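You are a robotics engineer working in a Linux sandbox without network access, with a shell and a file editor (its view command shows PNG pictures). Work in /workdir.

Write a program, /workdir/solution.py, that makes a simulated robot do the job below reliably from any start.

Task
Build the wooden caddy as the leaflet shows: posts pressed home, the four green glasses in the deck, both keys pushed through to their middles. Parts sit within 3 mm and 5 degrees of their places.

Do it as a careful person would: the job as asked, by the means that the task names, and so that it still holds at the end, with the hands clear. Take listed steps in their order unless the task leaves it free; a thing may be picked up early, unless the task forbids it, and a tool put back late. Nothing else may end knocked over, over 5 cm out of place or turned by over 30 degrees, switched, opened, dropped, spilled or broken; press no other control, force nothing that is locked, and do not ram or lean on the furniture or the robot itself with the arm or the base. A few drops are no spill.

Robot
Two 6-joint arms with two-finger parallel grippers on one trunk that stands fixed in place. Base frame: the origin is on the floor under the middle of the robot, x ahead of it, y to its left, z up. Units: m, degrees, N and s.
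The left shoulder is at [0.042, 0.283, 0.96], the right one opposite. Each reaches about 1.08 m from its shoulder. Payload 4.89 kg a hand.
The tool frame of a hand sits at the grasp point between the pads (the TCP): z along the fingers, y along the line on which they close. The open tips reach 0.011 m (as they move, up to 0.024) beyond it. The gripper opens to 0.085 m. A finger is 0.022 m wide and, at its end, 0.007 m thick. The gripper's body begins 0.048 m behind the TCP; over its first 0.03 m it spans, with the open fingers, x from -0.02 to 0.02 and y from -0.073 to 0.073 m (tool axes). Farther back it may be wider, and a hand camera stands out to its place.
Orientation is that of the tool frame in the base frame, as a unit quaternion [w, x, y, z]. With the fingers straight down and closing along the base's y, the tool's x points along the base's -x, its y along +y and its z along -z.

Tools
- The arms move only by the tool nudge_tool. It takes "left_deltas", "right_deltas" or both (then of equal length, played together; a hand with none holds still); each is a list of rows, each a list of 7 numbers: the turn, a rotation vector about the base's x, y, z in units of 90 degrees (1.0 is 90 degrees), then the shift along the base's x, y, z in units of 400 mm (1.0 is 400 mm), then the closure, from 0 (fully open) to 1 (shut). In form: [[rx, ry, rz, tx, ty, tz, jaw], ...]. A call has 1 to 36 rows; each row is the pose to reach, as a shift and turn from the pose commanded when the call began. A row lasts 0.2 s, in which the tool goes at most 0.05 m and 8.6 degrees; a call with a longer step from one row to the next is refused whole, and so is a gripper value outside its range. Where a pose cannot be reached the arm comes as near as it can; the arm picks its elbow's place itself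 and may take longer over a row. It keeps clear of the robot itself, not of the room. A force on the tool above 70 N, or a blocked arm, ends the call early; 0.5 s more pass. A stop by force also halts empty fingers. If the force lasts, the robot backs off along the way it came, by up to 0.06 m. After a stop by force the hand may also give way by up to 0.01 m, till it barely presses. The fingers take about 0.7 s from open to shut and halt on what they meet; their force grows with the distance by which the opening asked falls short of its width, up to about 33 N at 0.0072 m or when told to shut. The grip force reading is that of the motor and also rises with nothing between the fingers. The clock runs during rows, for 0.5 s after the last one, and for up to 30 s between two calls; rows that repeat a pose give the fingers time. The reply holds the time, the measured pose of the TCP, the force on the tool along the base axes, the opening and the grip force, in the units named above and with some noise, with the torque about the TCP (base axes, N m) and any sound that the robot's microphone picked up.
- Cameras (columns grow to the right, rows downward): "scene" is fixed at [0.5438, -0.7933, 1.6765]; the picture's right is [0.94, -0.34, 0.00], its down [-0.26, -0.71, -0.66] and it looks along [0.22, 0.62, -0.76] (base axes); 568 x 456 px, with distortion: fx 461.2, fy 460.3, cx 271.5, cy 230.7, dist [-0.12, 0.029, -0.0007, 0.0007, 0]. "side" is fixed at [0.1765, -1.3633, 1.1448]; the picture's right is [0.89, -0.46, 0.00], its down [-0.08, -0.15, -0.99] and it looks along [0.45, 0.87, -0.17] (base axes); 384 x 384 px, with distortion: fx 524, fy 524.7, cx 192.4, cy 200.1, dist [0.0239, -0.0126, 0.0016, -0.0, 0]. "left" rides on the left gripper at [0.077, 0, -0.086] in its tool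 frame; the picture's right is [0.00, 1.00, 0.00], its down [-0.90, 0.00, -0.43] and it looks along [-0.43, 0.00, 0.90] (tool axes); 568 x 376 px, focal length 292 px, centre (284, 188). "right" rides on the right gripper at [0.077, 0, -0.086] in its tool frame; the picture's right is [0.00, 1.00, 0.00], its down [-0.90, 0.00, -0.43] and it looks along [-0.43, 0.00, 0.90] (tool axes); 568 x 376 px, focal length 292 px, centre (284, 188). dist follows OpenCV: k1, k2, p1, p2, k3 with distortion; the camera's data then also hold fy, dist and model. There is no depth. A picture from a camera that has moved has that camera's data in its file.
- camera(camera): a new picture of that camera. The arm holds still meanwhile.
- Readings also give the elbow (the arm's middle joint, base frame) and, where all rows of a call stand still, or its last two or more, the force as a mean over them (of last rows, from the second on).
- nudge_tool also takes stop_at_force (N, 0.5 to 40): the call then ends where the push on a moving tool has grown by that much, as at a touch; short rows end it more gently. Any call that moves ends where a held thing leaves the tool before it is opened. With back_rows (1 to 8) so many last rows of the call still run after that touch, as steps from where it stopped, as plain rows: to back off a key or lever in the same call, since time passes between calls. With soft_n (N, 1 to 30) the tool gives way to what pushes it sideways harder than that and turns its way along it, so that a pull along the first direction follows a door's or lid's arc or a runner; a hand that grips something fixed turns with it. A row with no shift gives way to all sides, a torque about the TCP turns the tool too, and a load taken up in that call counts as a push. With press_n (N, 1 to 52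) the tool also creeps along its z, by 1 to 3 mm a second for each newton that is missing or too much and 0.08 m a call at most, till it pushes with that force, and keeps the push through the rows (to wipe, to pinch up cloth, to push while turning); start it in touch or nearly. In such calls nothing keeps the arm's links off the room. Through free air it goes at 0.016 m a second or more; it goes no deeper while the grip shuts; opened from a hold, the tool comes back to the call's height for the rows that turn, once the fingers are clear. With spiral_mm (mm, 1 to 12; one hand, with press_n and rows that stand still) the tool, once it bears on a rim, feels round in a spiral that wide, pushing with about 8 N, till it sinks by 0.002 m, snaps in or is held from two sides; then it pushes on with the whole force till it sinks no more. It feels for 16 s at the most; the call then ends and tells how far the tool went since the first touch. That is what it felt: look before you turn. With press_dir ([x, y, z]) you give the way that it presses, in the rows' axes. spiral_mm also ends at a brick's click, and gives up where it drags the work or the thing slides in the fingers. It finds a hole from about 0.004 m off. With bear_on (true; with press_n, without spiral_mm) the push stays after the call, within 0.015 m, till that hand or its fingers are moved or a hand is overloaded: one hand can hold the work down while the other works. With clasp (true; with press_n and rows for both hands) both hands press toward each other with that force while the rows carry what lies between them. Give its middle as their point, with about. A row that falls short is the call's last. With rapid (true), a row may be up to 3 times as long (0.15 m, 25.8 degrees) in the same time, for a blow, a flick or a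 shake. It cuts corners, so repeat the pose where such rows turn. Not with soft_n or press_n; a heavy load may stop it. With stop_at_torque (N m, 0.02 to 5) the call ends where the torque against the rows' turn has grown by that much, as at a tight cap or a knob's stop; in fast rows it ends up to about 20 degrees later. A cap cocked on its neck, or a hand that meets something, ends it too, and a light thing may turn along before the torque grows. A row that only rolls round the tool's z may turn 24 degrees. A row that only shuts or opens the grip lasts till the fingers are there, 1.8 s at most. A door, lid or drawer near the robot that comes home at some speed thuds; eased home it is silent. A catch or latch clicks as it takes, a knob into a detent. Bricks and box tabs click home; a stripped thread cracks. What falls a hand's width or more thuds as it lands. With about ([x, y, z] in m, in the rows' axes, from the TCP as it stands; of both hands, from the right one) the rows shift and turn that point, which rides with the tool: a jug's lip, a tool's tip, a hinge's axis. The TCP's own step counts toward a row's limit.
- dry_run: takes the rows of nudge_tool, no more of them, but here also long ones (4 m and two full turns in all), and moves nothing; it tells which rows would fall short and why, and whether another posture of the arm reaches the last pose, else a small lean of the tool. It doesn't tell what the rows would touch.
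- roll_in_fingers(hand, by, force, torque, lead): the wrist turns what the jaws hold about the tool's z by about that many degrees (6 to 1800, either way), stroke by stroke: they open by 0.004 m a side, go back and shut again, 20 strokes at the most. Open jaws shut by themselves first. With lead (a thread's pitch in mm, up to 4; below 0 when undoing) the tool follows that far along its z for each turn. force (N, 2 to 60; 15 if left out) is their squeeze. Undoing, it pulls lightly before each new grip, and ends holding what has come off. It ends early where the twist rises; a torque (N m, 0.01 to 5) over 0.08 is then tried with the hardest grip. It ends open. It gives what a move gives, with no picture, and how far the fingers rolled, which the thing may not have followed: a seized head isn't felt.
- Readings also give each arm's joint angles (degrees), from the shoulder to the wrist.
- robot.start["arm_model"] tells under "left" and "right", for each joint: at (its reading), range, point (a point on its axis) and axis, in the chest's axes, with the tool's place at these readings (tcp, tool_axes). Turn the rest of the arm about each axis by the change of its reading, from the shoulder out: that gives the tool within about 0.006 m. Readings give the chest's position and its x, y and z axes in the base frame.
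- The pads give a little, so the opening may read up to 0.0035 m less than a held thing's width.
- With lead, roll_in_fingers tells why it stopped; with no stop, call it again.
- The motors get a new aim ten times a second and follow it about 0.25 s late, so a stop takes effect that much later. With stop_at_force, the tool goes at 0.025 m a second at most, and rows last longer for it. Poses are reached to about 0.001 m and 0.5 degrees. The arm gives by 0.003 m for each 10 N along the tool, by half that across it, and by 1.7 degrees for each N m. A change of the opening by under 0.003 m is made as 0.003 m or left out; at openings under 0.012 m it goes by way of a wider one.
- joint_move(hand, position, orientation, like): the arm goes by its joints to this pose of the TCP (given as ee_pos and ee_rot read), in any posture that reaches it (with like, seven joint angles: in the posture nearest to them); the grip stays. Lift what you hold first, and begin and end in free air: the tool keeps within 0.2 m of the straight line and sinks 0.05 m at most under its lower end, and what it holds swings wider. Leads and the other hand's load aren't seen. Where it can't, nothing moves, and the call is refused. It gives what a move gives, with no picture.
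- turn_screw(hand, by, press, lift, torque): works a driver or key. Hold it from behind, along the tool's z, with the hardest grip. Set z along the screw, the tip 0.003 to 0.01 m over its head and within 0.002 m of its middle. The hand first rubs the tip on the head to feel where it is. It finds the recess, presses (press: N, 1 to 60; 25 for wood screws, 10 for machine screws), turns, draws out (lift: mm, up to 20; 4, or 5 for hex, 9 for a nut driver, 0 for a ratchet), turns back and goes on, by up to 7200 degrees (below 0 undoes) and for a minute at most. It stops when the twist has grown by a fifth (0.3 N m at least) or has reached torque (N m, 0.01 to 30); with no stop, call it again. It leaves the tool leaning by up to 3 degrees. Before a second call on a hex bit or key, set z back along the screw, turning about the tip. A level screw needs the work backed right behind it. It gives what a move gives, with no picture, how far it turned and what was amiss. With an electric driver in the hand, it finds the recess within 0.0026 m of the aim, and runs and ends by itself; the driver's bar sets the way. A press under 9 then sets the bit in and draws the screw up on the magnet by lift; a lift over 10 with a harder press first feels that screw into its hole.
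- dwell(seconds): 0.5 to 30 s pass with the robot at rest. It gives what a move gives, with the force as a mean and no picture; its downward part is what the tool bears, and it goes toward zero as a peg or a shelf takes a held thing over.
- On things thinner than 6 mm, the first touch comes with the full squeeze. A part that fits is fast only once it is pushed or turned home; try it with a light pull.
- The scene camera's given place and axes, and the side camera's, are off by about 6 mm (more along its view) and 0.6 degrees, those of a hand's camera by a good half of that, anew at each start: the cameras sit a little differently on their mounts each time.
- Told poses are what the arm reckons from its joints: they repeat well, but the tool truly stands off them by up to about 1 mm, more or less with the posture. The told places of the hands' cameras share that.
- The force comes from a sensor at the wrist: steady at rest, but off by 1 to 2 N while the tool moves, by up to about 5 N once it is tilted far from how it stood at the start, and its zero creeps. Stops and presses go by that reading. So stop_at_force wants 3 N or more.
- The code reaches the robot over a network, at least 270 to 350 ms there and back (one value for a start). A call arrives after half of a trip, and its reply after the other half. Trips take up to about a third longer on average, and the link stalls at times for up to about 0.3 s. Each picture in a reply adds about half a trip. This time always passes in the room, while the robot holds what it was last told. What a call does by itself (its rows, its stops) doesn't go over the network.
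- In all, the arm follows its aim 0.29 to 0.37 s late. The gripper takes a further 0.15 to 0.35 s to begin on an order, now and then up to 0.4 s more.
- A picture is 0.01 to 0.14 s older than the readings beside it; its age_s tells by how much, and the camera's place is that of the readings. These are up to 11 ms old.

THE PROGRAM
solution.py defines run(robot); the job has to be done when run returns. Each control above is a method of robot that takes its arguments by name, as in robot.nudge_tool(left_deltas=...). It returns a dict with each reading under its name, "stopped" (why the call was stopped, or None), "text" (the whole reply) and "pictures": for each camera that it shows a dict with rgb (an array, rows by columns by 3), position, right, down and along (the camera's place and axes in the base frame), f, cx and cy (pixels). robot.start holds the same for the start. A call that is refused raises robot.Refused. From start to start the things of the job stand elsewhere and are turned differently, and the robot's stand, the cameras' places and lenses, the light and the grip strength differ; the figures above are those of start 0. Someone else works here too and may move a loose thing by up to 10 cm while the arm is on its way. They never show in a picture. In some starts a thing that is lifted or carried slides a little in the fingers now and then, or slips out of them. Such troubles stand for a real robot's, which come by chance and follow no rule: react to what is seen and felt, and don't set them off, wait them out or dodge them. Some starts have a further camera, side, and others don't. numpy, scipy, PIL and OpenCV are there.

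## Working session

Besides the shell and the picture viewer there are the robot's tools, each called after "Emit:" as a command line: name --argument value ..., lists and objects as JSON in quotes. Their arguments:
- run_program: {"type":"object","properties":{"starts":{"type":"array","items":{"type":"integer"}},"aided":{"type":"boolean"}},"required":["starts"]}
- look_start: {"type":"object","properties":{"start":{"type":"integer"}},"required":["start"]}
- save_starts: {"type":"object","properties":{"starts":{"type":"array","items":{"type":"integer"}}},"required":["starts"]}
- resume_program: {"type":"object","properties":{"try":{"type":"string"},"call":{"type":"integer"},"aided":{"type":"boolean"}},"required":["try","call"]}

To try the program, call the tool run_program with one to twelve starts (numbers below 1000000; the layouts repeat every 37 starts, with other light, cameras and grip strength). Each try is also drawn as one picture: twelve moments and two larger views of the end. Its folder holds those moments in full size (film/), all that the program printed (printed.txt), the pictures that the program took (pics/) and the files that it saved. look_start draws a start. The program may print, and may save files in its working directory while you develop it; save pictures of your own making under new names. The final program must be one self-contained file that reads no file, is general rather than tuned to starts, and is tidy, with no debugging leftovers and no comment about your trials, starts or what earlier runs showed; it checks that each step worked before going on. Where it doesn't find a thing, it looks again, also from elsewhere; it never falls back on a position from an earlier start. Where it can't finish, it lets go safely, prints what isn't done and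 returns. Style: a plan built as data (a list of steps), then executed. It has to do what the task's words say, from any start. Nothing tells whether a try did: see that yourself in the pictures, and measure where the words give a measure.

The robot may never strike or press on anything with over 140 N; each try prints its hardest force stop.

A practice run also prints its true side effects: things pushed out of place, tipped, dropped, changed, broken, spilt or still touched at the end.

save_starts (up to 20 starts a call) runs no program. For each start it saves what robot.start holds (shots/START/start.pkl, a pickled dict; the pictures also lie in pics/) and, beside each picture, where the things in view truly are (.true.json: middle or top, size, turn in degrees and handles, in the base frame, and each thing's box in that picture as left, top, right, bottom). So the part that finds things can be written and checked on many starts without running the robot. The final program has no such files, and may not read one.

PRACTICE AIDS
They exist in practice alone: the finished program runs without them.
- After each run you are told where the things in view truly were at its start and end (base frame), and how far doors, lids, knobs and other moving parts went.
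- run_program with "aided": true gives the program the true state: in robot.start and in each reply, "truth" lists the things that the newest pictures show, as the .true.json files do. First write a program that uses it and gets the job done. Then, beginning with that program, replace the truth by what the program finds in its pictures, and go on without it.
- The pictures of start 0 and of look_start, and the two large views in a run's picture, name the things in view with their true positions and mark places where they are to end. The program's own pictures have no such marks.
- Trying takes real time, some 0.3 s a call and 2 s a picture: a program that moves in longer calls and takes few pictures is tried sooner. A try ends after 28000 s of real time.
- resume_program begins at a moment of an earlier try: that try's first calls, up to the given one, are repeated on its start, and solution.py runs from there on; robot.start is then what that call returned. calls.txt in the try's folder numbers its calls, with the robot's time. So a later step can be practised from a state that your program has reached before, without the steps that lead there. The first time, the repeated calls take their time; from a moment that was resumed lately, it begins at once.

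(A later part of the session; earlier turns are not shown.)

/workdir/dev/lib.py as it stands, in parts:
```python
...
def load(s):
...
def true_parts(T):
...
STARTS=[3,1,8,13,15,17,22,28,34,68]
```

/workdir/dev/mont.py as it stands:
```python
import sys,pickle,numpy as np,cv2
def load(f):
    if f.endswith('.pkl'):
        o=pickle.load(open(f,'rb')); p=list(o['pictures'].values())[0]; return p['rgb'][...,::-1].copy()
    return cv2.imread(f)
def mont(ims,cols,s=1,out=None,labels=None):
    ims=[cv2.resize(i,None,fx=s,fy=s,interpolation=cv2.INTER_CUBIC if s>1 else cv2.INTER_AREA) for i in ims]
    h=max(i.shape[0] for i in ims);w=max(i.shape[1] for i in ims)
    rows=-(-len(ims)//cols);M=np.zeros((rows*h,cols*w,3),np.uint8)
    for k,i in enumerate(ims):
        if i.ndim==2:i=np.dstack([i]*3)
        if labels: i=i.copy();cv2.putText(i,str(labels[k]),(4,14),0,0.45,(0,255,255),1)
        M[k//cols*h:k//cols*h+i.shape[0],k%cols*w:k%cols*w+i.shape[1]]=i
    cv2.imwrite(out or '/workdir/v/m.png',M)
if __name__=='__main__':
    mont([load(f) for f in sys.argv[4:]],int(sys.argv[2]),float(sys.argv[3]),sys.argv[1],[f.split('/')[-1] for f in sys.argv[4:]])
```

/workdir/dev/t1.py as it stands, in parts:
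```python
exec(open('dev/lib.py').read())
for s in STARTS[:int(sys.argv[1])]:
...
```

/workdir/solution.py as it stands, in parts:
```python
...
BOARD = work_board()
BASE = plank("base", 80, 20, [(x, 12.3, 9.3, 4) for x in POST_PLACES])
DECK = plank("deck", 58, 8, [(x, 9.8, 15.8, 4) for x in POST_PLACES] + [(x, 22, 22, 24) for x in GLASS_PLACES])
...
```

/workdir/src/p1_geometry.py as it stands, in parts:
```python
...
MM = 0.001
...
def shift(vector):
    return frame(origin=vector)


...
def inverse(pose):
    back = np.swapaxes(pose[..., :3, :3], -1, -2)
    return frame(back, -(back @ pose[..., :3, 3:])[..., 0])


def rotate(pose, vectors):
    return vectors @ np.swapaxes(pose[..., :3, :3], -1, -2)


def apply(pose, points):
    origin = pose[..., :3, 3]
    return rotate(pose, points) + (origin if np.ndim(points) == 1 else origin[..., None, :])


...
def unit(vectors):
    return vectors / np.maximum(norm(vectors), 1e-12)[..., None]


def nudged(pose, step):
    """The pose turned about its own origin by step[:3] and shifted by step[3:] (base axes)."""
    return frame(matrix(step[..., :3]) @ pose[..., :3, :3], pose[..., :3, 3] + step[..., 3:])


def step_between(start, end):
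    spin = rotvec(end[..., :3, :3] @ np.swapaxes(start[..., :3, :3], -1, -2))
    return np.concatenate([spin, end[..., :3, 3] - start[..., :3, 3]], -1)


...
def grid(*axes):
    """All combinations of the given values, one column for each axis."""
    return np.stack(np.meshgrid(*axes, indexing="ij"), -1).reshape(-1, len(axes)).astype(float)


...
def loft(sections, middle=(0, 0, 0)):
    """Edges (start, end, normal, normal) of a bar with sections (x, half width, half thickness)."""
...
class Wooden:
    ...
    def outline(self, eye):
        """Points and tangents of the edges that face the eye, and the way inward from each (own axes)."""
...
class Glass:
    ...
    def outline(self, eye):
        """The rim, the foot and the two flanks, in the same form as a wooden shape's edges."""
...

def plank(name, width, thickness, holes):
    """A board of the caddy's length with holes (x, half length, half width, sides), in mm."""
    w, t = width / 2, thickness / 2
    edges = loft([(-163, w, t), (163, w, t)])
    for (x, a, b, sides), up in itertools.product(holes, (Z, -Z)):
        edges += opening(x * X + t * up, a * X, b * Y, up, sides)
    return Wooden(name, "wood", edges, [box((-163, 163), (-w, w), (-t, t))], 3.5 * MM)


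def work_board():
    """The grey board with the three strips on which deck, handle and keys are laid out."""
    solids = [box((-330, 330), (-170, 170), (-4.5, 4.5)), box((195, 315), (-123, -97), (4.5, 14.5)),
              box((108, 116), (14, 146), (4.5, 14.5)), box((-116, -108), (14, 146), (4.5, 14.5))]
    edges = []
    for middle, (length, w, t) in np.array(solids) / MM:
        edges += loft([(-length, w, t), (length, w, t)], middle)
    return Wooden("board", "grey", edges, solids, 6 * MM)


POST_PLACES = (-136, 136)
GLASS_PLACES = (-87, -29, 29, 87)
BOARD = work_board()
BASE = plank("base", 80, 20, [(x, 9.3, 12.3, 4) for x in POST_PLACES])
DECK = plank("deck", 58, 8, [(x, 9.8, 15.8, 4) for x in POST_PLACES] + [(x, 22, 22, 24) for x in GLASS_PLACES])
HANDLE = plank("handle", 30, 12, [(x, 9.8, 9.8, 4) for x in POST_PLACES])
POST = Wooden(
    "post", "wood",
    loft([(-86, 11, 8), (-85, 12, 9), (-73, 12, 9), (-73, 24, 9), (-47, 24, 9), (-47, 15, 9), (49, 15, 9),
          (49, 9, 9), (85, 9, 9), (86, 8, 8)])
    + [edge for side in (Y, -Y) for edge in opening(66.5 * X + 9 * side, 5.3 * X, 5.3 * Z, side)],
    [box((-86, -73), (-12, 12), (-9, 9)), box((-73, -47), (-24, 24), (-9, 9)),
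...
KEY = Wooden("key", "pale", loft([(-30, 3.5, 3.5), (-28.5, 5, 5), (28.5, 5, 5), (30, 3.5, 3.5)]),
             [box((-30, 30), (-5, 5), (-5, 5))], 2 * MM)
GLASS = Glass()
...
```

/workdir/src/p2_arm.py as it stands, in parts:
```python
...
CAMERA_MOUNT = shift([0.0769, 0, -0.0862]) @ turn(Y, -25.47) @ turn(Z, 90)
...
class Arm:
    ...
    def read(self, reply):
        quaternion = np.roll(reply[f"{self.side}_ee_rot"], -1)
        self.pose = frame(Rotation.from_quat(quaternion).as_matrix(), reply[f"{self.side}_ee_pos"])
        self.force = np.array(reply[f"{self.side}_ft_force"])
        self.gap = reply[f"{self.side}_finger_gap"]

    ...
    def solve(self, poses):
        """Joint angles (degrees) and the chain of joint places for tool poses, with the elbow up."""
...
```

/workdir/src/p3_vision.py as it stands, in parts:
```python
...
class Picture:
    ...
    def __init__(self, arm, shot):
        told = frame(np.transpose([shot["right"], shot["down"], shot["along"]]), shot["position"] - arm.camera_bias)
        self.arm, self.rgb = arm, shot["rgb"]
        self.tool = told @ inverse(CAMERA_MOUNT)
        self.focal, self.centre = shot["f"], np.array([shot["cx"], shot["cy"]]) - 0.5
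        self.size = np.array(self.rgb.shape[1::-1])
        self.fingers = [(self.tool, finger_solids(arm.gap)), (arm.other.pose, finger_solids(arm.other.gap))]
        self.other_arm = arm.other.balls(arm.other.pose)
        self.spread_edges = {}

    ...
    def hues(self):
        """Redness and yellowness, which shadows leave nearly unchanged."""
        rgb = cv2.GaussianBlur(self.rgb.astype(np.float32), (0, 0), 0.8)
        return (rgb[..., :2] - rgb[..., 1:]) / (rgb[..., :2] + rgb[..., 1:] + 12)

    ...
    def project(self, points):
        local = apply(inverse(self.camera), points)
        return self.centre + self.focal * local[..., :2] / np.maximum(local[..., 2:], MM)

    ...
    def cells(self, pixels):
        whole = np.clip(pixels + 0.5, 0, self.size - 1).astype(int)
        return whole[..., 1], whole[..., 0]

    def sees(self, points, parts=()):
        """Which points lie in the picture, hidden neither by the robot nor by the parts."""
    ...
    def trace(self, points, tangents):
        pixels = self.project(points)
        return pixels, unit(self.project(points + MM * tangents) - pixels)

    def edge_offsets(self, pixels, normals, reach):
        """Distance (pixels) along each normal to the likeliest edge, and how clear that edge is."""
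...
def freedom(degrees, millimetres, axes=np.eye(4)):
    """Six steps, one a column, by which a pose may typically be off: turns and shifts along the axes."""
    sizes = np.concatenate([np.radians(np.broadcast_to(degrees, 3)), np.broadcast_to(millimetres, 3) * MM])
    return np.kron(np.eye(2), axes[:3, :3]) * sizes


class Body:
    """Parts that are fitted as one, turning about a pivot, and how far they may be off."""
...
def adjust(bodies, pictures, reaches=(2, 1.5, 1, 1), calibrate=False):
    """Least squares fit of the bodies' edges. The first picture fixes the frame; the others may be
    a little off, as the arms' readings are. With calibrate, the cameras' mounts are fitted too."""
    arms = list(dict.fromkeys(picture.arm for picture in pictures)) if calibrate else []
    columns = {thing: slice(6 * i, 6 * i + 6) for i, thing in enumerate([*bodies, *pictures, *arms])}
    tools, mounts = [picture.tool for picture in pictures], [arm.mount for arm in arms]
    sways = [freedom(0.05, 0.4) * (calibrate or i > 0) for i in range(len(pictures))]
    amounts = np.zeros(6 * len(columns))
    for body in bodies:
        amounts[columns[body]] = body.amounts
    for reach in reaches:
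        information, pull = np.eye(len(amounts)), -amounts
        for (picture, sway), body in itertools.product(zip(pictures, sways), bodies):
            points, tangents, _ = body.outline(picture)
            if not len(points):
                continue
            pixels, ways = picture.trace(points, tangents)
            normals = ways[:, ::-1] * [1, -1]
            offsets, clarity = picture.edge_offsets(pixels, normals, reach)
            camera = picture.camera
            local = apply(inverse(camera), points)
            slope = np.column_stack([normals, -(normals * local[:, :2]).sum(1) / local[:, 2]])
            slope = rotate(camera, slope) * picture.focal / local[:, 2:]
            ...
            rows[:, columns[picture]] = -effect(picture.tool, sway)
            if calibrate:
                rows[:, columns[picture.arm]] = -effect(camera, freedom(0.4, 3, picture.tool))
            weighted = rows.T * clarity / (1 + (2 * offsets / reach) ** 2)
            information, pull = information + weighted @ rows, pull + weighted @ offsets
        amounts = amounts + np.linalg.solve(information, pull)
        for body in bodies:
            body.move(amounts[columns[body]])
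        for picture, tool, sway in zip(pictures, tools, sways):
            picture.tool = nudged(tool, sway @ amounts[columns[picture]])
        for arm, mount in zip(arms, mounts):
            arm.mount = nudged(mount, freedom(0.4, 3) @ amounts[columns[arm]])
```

View /workdir/v/m.png

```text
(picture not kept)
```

```bash
cd /workdir && sed -i 's/(x, 12.3, 9.3, 4)/(x, 9.3, 12.3, 4)/' src/p1_geometry.py && cat > dev/t2.py <<'E'
exec(open('dev/lib.py').read())
from collections import defaultdict
G=defaultdict(list);H=[]
for s in STARTS:
    room,A,P,T=load(s);B,parts=true_parts(T);room.board.pose=B;room.parts=parts
    wood=[p for p in parts if p.shape is not GLASS];t0=[p.pose for p in wood];tools=[p.tool for p in P]
    bodies=[Body([p],freedom((0.02,0.02,2),(5,5,.1))) for p in wood]
    adjust(bodies,P[:14],(6,6,4,4,3,2,1.5,1,1,1),True)
    e=np.array([step_between(q,p.pose)*np.repeat([57.3,1000],3) for p,q in zip(wood,t0)])
    print(s,e.mean(0)[2:],e.std(0)[2:],np.abs([step_between(q,p.tool)*np.repeat([57.3,1000],3) for p,q in zip(P[:14],tools)]).max(0))
    room.board.pose=shift(e.mean(0)[3:]/1000)@B
    for pic in P[2:12]:
        for part in wood+[room.board]:
            pts,tan,_=pic.outline(part)
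            if not len(pts):continue
            px,w=pic.trace(pts,tan);n=w[:,::-1]*[1,-1];off,cl=pic.edge_offsets(px,n,2.5 if part is room.board else 1.5)
            J=np.stack([((pic.project(pts+MM*part.pose[:3,k])-px)*n).sum(1) for k in range(3)],1)
            lp=apply(inverse(part.pose),pts)*1000;lt=rotate(inverse(part.pose),tan)
            for a,b,j,o,c in zip(lp,lt,J,off,cl):
                if c<.3: continue
                k=np.argmax(abs(b))
                if part.shape is DECK and abs(a[0])<112 and abs(a[1])<25:
                    r=a[:2]-[min(GLASS_PLACES,key=lambda g:abs(g-a[0])),0];H.append((j[:2]@unit(r),o,c));continue
                if abs(b[k])<.99: continue
                sg=np.ones(3)
                if part is not room.board:
                    sg[1]=np.sign(a[1]) or 1
                    if part.shape is not POST: sg[0]=np.sign(a[0]) or 1
                q=np.round(a*sg,1);q[k]=np.inf
                G[(part.shape.name,*q)].append((*np.delete(j*sg,k),o,c))
for k in sorted(G):
    a=np.array(G[k])
    if len(a)<60: continue
    J,o,c=a[:,:2],a[:,2],a[:,3];x=np.zeros(2)
    for _ in range(8):
        w=c/(1+((o-J@x)/.5)**2);x=np.linalg.solve((J.T*w)@J+np.eye(2)*w.sum()*.02,(J.T*w)@o)
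    print(k[0],np.array(k[1:]),len(a),x,'mad %.2f cl %.2f'%(np.median(abs(o-J@x)),c.mean()))
H=np.array(H);print('hole',np.median(H[:,1]/H[:,0]))
E
python3 dev/t2.py
```

```text
3 [-0.04 -0.08 -0.31 -0.  ] [0.03 0.27 0.22 0.03] [0.04 0.03 0.04 0.59 0.72 0.48]
1 [ 0.09  0.03 -0.1   0.  ] [0.14 0.33 0.26 0.03] [0.03 0.02 0.03 0.3  0.2  0.51]
8 [ 0.07  0.57 -0.11 -0.  ] [0.14 0.35 0.23 0.03] [0.05 0.03 0.03 0.2  0.5  0.44]
13 [ 0.06  0.05  0.03 -0.  ] [0.08 0.21 0.2  0.03] [0.02 0.02 0.04 0.24 0.37 0.33]
15 [-0.02  0.47 -0.2  -0.  ] [0.1  0.39 0.2  0.03] [0.04 0.03 0.04 0.46 0.25 0.76]
17 [-0.28 -0.02 -1.59 -0.  ] [0.8  0.28 3.37 0.04] [0.06 0.03 0.03 0.37 0.66 0.47]
22 [-0.    0.6   0.15 -0.  ] [0.04 0.35 0.31 0.04] [0.03 0.02 0.02 0.56 0.35 0.43]
28 [-0.01 -0.55 -0.13 -0.01] [0.01 0.21 0.16 0.06] [0.03 0.03 0.02 0.39 0.38 0.3 ]
34 [ 0.03  0.43 -0.03 -0.  ] [0.1  0.36 0.22 0.03] [0.05 0.03 0.03 0.54 0.4  0.5 ]
68 [ 0.04  0.03 -0.45 -0.  ] [0.09 0.23 0.2  0.03] [0.04 0.02 0.03 0.26 0.22 0.49]
base [126.7   inf  10. ] 875 [0.12 0.15] mad 0.15 cl 0.98
base [145.3   inf  10. ] 790 [0.07 0.14] mad 0.19 cl 0.97
base [163.  40.  inf] 560 [-0.16 -0.29] mad 0.24 cl 0.92
base [163.  inf -10.] 516 [-0.32 -2.06] mad 1.77 cl 0.91
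base [163.  inf  10.] 816 [-0.05  0.01] mad 0.10 cl 0.96
base [ inf 12.3 10. ] 1289 [-0.04  0.02] mad 0.15 cl 0.99
base [ inf  40. -10.] 1623 [-0.8   1.34] mad 0.24 cl 0.90
base [inf 40. 10.] 2906 [ 0.   -0.15] mad 0.14 cl 0.97
board [-330.     inf    4.5] 289 [-0.42 -0.09] mad 0.21 cl 0.99
board [-116.     inf    4.5] 117 [ 0.32 -0.91] mad 1.16 cl 0.96
board [-116.     inf   14.5] 170 [-1.06 -0.11] mad 0.14 cl 0.98
board [-108.     inf    4.5] 119 [0.33 0.35] mad 0.19 cl 0.92
board [-108.     inf   14.5] 214 [ 0.63 -0.11] mad 0.12 cl 0.99
board [108.    inf   4.5] 137 [-0.75  0.57] mad 0.16 cl 0.95
board [108.    inf  14.5] 230 [-0.91 -0.21] mad 0.15 cl 0.97
board [116.    inf   4.5] 116 [-0.71 -1.24] mad 0.28 cl 0.96
board [116.    inf  14.5] 183 [ 0.73 -0.2 ] mad 0.13 cl 0.97
board [195.    inf   4.5] 100 [0.27 0.34] mad 0.13 cl 0.98
board [195.    inf  14.5] 107 [ 0.06 -0.34] mad 0.09 cl 0.98
board [330.    inf   4.5] 290 [-0.21  0.02] mad 0.22 cl 0.99
board [   inf -170.     4.5] 858 [0.26 0.13] mad 0.23 cl 0.99
board [   inf -123.    14.5] 155 [-1.01  0.19] mad 0.16 cl 0.97
board [  inf -97.    4.5] 192 [0.36 0.43] mad 0.14 cl 0.96
board [  inf -97.   14.5] 167 [ 0.59 -0.28] mad 0.11 cl 0.98
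board [ inf 14.  14.5] 116 [0.69 0.54] mad 0.29 cl 0.89
board [  inf 146.   14.5] 141 [-0.36  0.47] mad 0.36 cl 0.93
board [  inf 170.    4.5] 630 [-0.17  0.09] mad 0.19 cl 0.99
deck [126.2   inf   4. ] 1062 [ 0.25 -0.06] mad 0.14 cl 0.98
deck [145.8   inf   4. ] 1072 [-0.02 -0.11] mad 0.17 cl 0.98
deck [163.  29.  inf] 157 [-0.28 -0.17] mad 0.51 cl 0.94
deck [163.  inf  -4.] 452 [-1.27 -2.11] mad 0.34 cl 0.96
deck [163.  inf   4.] 1136 [-0.01 -0.11] mad 0.09 cl 0.97
deck [ inf 15.8  4. ] 1400 [-0.2   0.03] mad 0.18 cl 0.98
deck [inf 29. -4.] 354 [-0.27  0.13] mad 0.18 cl 0.80
deck [inf 29.  4.] 3025 [-0.07 -0.05] mad 0.13 cl 0.96
handle [126.2   inf   6. ] 574 [0.2  0.12] mad 0.18 cl 0.98
handle [145.8   inf   6. ] 582 [-0.05 -0.19] mad 0.15 cl 0.98
handle [163.  15.  inf] 337 [ 0.06 -0.45] mad 0.19 cl 0.94
handle [163.  inf  -6.] 326 [-0.24 -0.23] mad 0.38 cl 0.91
handle [163.  inf   6.] 577 [ 0.   -0.09] mad 0.09 cl 0.98
handle [inf 9.8 6. ] 1093 [-0.21  0.15] mad 0.15 cl 0.98
handle [inf 15. -6.] 1444 [-0.16 -0.  ] mad 0.22 cl 0.86
handle [inf 15.  6.] 2469 [-0.09  0.01] mad 0.13 cl 0.95
key [28.5  5.   inf] 154 [-0.09 -0.13] mad 0.17 cl 0.89
key [28.5  inf  5. ] 248 [ 1.54 -1.2 ] mad 0.36 cl 0.96
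key [30.   3.5  inf] 88 [-1.2   1.61] mad 0.26 cl 0.85
key [30.   inf -3.5] 116 [-0.01  0.07] mad 0.10 cl 0.96
key [30.   inf  3.5] 157 [0.12 0.01] mad 0.12 cl 0.98
key [inf  5. -5.] 422 [-0.06  0.  ] mad 0.16 cl 0.93
key [inf  5.  5.] 1010 [0.13 0.  ] mad 0.10 cl 0.93
post [-86.  11.  inf] 60 [ 0.45 -0.24] mad 0.07 cl 0.99
post [-86.  inf   8.] 225 [0.07 0.01] mad 0.13 cl 0.98
post [-85.  12.  inf] 100 [-0.06 -0.41] mad 0.10 cl 0.99
post [-85.  inf   9.] 226 [-0.32  0.18] mad 0.13 cl 0.98
post [-73.  24.  inf] 129 [-0.02 -0.22] mad 0.12 cl 0.98
post [-73.  inf   9.] 224 [-0.13  0.07] mad 0.19 cl 0.97
post [-47.  15.  inf] 99 [-0.46  0.54] mad 0.59 cl 0.91
post [-47.  24.  inf] 384 [ 0.03 -0.04] mad 0.16 cl 0.92
post [-47.  inf  -9.] 98 [-0.04 -0.11] mad 0.21 cl 0.80
post [-47.  inf   9.] 321 [ 0.14 -0.07] mad 0.12 cl 0.98
post [49. 15. inf] 145 [ 0.25 -0.52] mad 0.17 cl 0.91
post [49. inf  9.] 155 [ 0.01 -0.39] mad 0.23 cl 0.98
post [61.2  9.   inf] 111 [0.58 0.07] mad 0.15 cl 0.91
post [71.8  9.   inf] 114 [0.22 0.25] mad 0.14 cl 0.94
post [85.  9. inf] 194 [ 0.09 -0.42] mad 0.20 cl 0.97
post [85. inf  9.] 304 [ 0.28 -0.67] mad 0.29 cl 0.98
post [86.  8. inf] 74 [-0.35 -0.27] mad 0.22 cl 0.93
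post [86. inf  8.] 173 [ 0.05 -0.58] mad 0.41 cl 0.98
post [inf  9. -9.] 332 [-0.13  0.19] mad 0.18 cl 0.99
post [ inf  9.  -5.3] 152 [ 0.26 -2.2 ] mad 0.30 cl 0.96
post [inf 9.  5.3] 156 [-0.57 -0.68] mad 0.17 cl 0.97
post [inf  9.  9.] 894 [ 0.02 -0.  ] mad 0.11 cl 0.98
post [inf 12.  9.] 228 [-0.01 -0.1 ] mad 0.10 cl 0.96
post [inf 15. -9.] 754 [0.02 0.34] mad 0.12 cl 0.97
post [inf 15.  9.] 1693 [ 0.04 -0.13] mad 0.13 cl 0.97
post [inf 24. -9.] 369 [0.02 0.25] mad 0.12 cl 0.94
post [inf 24.  9.] 690 [ 0.06 -0.02] mad 0.14 cl 0.94
hole 0.3653235378299413
```

```bash
cd /workdir && python3 - <<'E'
s=open('src/p1_geometry.py').read()
s=s.replace('''def plank(name, width, thickness, holes):''','''def plank(name, width, thickness, holes, feet=0):''')
s=s.replace('''    edges = loft([(-163, w, t), (163, w, t)])''','''    edges = loft([(-163, w, t - feet / 2), (163, w, t - feet / 2)], feet / 2 * Z)''')
s=s.replace('(-123, -97)','(-124, -96)').replace('(108, 116), (14, 146)','(107, 117), (14, 146)').replace('(-116, -108)','(-117, -107)')
s=s.replace('for x in POST_PLACES])\nDECK','for x in POST_PLACES], feet=2)\nDECK').replace('(x, 9.8, 15.8, 4)','(x, 9.6, 15.6, 4)').replace('(x, 22, 22, 24)','(x, 22.4, 22.4, 24)').replace('(x, 9.8, 9.8, 4)','(x, 9.6, 9.6, 4)').replace('66.5 * X','67 * X')
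open('src/p1_geometry.py','w').write(s)
s=open('src/p3_vision.py').read()
s=s.replace("        self.tool = told @ inverse(CAMERA_MOUNT)\n","        self.tool = self.told_tool = told @ inverse(CAMERA_MOUNT)\n")
s=s.replace('''    tools, mounts = [picture.tool for picture in pictures], [arm.mount for arm in arms]
    sways = [freedom(0.05, 0.4) * (calibrate or i > 0) for i in range(len(pictures))]
''','''    sways = [freedom(0.05, 0.5) * (1 if calibrate or i else 0.01) for i in range(len(pictures))]
''')
s=s.replace('''        amounts[columns[body]] = body.amounts
    for reach''','''        amounts[columns[body]] = body.amounts
    for picture, sway in zip(pictures, sways):
        amounts[columns[picture]] = np.linalg.solve(sway, step_between(picture.told_tool, picture.tool))
    for arm in arms:
        amounts[columns[arm]] = np.linalg.solve(freedom(0.4, 3), step_between(CAMERA_MOUNT, arm.mount))
    for reach''')
s=s.replace('''        for picture, tool, sway in zip(pictures, tools, sways):
            picture.tool = nudged(tool, sway @ amounts[columns[picture]])
        for arm, mount in zip(arms, mounts):
            arm.mount = nudged(mount, freedom''','''        for picture, sway in zip(pictures, sways):
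            picture.tool = nudged(picture.told_tool, sway @ amounts[columns[picture]])
        for arm in arms:
            arm.mount = nudged(CAMERA_MOUNT, freedom''')
open('src/p3_vision.py','w').write(s)
E
cat > dev/t3.py <<'E'
exec(open('dev/lib.py').read())
ims=[]
for s in STARTS:
    room,A,P,T=load(s);B,parts=true_parts(T);room.board.pose=B;room.parts=parts
    for side in A:
        o={k:[] for k in('grey','wood','pale','table','gT','gB')};per=[]
        for p in P:
            if p.arm.side!=side: continue
            def h(pts,k,occ=True):
                pts=pts[p.sees(pts,parts if occ else [])];v=p.hues[p.cells(p.project(pts))];o[k].append(v);return v
            v=h(apply(B,grid(np.linspace(-.32,.32,50),np.linspace(-.16,.16,30),[.0045])),'grey')
            if len(v)>30: per.append(np.median(v,0))
            h(apply(B,grid(np.r_[-.55:-.45:.01,.34:.38:.01],np.linspace(-.05,.15,30),[-.0045])),'table')
            for q in parts:
                hf=q.shape.half
                if q.shape in(BASE,POST): h(apply(q.pose,grid(np.linspace(-.5,.5,20)*hf[0],np.linspace(-.3,.3,5)*hf[1],[hf[2]])),'wood')
                if q.shape is KEY: h(apply(q.pose,grid(np.linspace(-.008,.008,20),[0],[hf[2]])),'pale')
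                if q.shape is GLASS:
                    up=q.pose[2,0]>.5
                    h(q.middle-up*.025*Z+grid(np.linspace(-.008,.008,5),np.linspace(-.008,.008,5),[0]),'gB' if up else 'gT')
        o={k:np.vstack(v) if v else [] for k,v in o.items()};g=np.median(o['grey'],0)
        print(s,side[0],(g*100).round(),(np.std(per,0)*100).round(1),*[k+str((np.percentile(v-g,[10,50,90],axis=0).T*100).round().astype(int).tolist()).replace(' ','') for k,v in o.items() if len(v)>20])
        if side=='right' and len(ims)<12:
            hh=P[13].hues-g;ims+=[np.clip(128+hh[...,0]*1200,0,255).astype(np.uint8),np.clip(50+hh[...,0]*400,0,255).astype(np.uint8),np.clip(50+hh[...,1]*300,0,255).astype(np.uint8)]
mont(ims,3,1)
E
python3 dev/t3.py
```

```text
3 l [-7. -5.] [0.1 0.1] grey[[-1,0,7],[0,0,3]] wood[[12,28,34],[3,15,26]] pale[[9,9,10],[18,18,19]] table[[35,37,39],[35,46,56]] gB[[-5,-4,-3],[3,4,4]]
3 r [-7. -4.] [0.3 0.2] grey[[-1,0,2],[-1,0,2]] wood[[28,33,35],[14,21,28]] table[[28,35,37],[21,44,54]] gT[[5,9,15],[5,9,20]] gB[[-4,-2,2],[2,3,4]]
1 l [-1. -1.] [0.1 0.1] grey[[-1,0,2],[-1,0,1]] wood[[11,26,33],[3,12,26]] pale[[8,9,10],[18,18,20]] table[[35,36,38],[39,49,59]] gB[[-4,-4,-3],[2,3,3]]
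1 r [-3. -1.] [0.4 0.2] grey[[-2,0,2],[-1,0,2]] wood[[26,32,36],[13,22,31]] table[[33,36,39],[36,53,60]] gB[[-3,-2,11],[1,3,7]]
8 l [-5. -2.] [0.3 0.1] grey[[-2,0,6],[-1,0,2]] wood[[13,27,34],[4,14,26]] pale[[8,9,10],[18,19,20]] table[[35,37,39],[40,51,58]] gB[[-5,-4,-2],[2,3,4]]
8 r [-4. -1.] [0.4 0.3] grey[[-2,0,2],[-1,0,1]] wood[[28,33,36],[15,24,31]] table[[31,35,39],[31,51,58]] gT[[10,15,18],[8,13,17]] gB[[-4,-2,0],[2,3,4]]
13 l [-5. -2.] [0.1 0.1] grey[[-2,0,2],[-1,0,1]] wood[[11,28,34],[3,15,26]] pale[[8,9,10],[16,18,20]] table[[35,37,40],[40,52,61]] gB[[-4,-3,-2],[2,3,3]]
13 r [-3. -1.] [0.3 0.2] grey[[-2,0,1],[-1,0,1]] wood[[28,33,36],[15,23,31]] table[[32,36,39],[33,51,59]] gT[[1,14,16],[3,10,14]] gB[[-3,-2,0],[2,2,4]]
15 l [2. 4.] [0.2 0.1] grey[[-1,0,8],[-1,0,4]] wood[[12,28,33],[3,15,26]] pale[[9,9,13],[17,19,22]] table[[33,36,39],[35,48,60]] gB[[-4,-2,-1],[2,3,4]]
15 r [1. 3.] [0.2 0.1] grey[[-1,0,2],[-1,0,2]] wood[[27,32,34],[15,22,29]] table[[32,35,38],[36,51,57]] gT[[5,11,15],[6,8,11]] gB[[-3,-2,0],[2,2,4]]
17 l [1. 1.] [0.2 0.2] grey[[-1,0,14],[-1,0,9]] wood[[8,25,32],[2,11,22]] pale[[8,9,10],[12,14,16]] table[[0,35,38],[0,45,58]] gB[[-5,-3,-2],[2,3,3]]
17 r [-1. -0.] [0.4 0.3] grey[[-2,0,1],[-1,0,1]] wood[[26,33,35],[14,23,30]] table[[31,35,38],[35,51,57]] gT[[9,14,18],[7,12,18]] gB[[-5,-2,-1],[2,2,4]]
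22 l [-3. -1.] [0.1 0.1] grey[[-1,0,3],[0,0,2]] wood[[11,28,33],[3,15,25]] pale[[8,9,10],[17,18,19]] table[[33,36,38],[36,43,54]] gB[[-4,-4,-2],[3,3,4]]
22 r [-1.  1.] [0.2 0.1] grey[[-1,0,1],[0,0,1]] wood[[29,33,35],[15,22,29]] pale[[9,9,9],[17,18,18]] table[[30,35,38],[27,50,56]] gT[[6,14,17],[7,12,16]] gB[[-4,-2,2],[2,3,4]]
28 l [-1. -2.] [0.1 0. ] grey[[-1,0,4],[-1,0,2]] wood[[12,27,33],[3,14,25]] pale[[8,9,10],[18,19,20]] table[[35,37,39],[39,48,57]] gB[[-4,-3,0],[3,4,5]]
28 r [-4. -3.] [0.2 0.1] grey[[-1,0,1],[0,0,1]] wood[[27,32,35],[13,21,28]] table[[32,36,39],[35,49,55]] gT[[1,11,16],[4,9,14]] gB[[-3,-2,1],[2,2,4]]
34 l [-2. -1.] [0.1 0.1] grey[[-1,0,5],[0,0,3]] wood[[12,26,33],[3,13,24]] pale[[8,9,9],[16,18,18]] table[[34,36,38],[34,46,56]] gB[[-5,-4,-3],[3,3,4]]
34 r [-3. -0.] [0.3 0.1] grey[[-2,0,1],[0,0,1]] wood[[28,33,35],[15,22,28]] pale[[8,9,10],[15,18,19]] table[[31,35,38],[32,53,59]] gT[[7,14,18],[6,12,18]] gB[[-4,-2,-2],[2,3,4]]
68 l [-5. -2.] [0.4 0.2] grey[[-2,0,5],[-2,0,2]] wood[[11,27,34],[3,14,26]] pale[[7,9,10],[15,17,19]] table[[34,37,39],[39,50,58]] gB[[-6,-5,-3],[2,3,3]]
68 r [-7. -3.] [0.4 0.1] grey[[-2,0,2],[-1,0,2]] wood[[29,34,36],[15,24,31]] table[[29,35,38],[23,47,58]] gT[[3,8,16],[4,6,11]] gB[[-5,-3,-1],[1,2,4]]
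```

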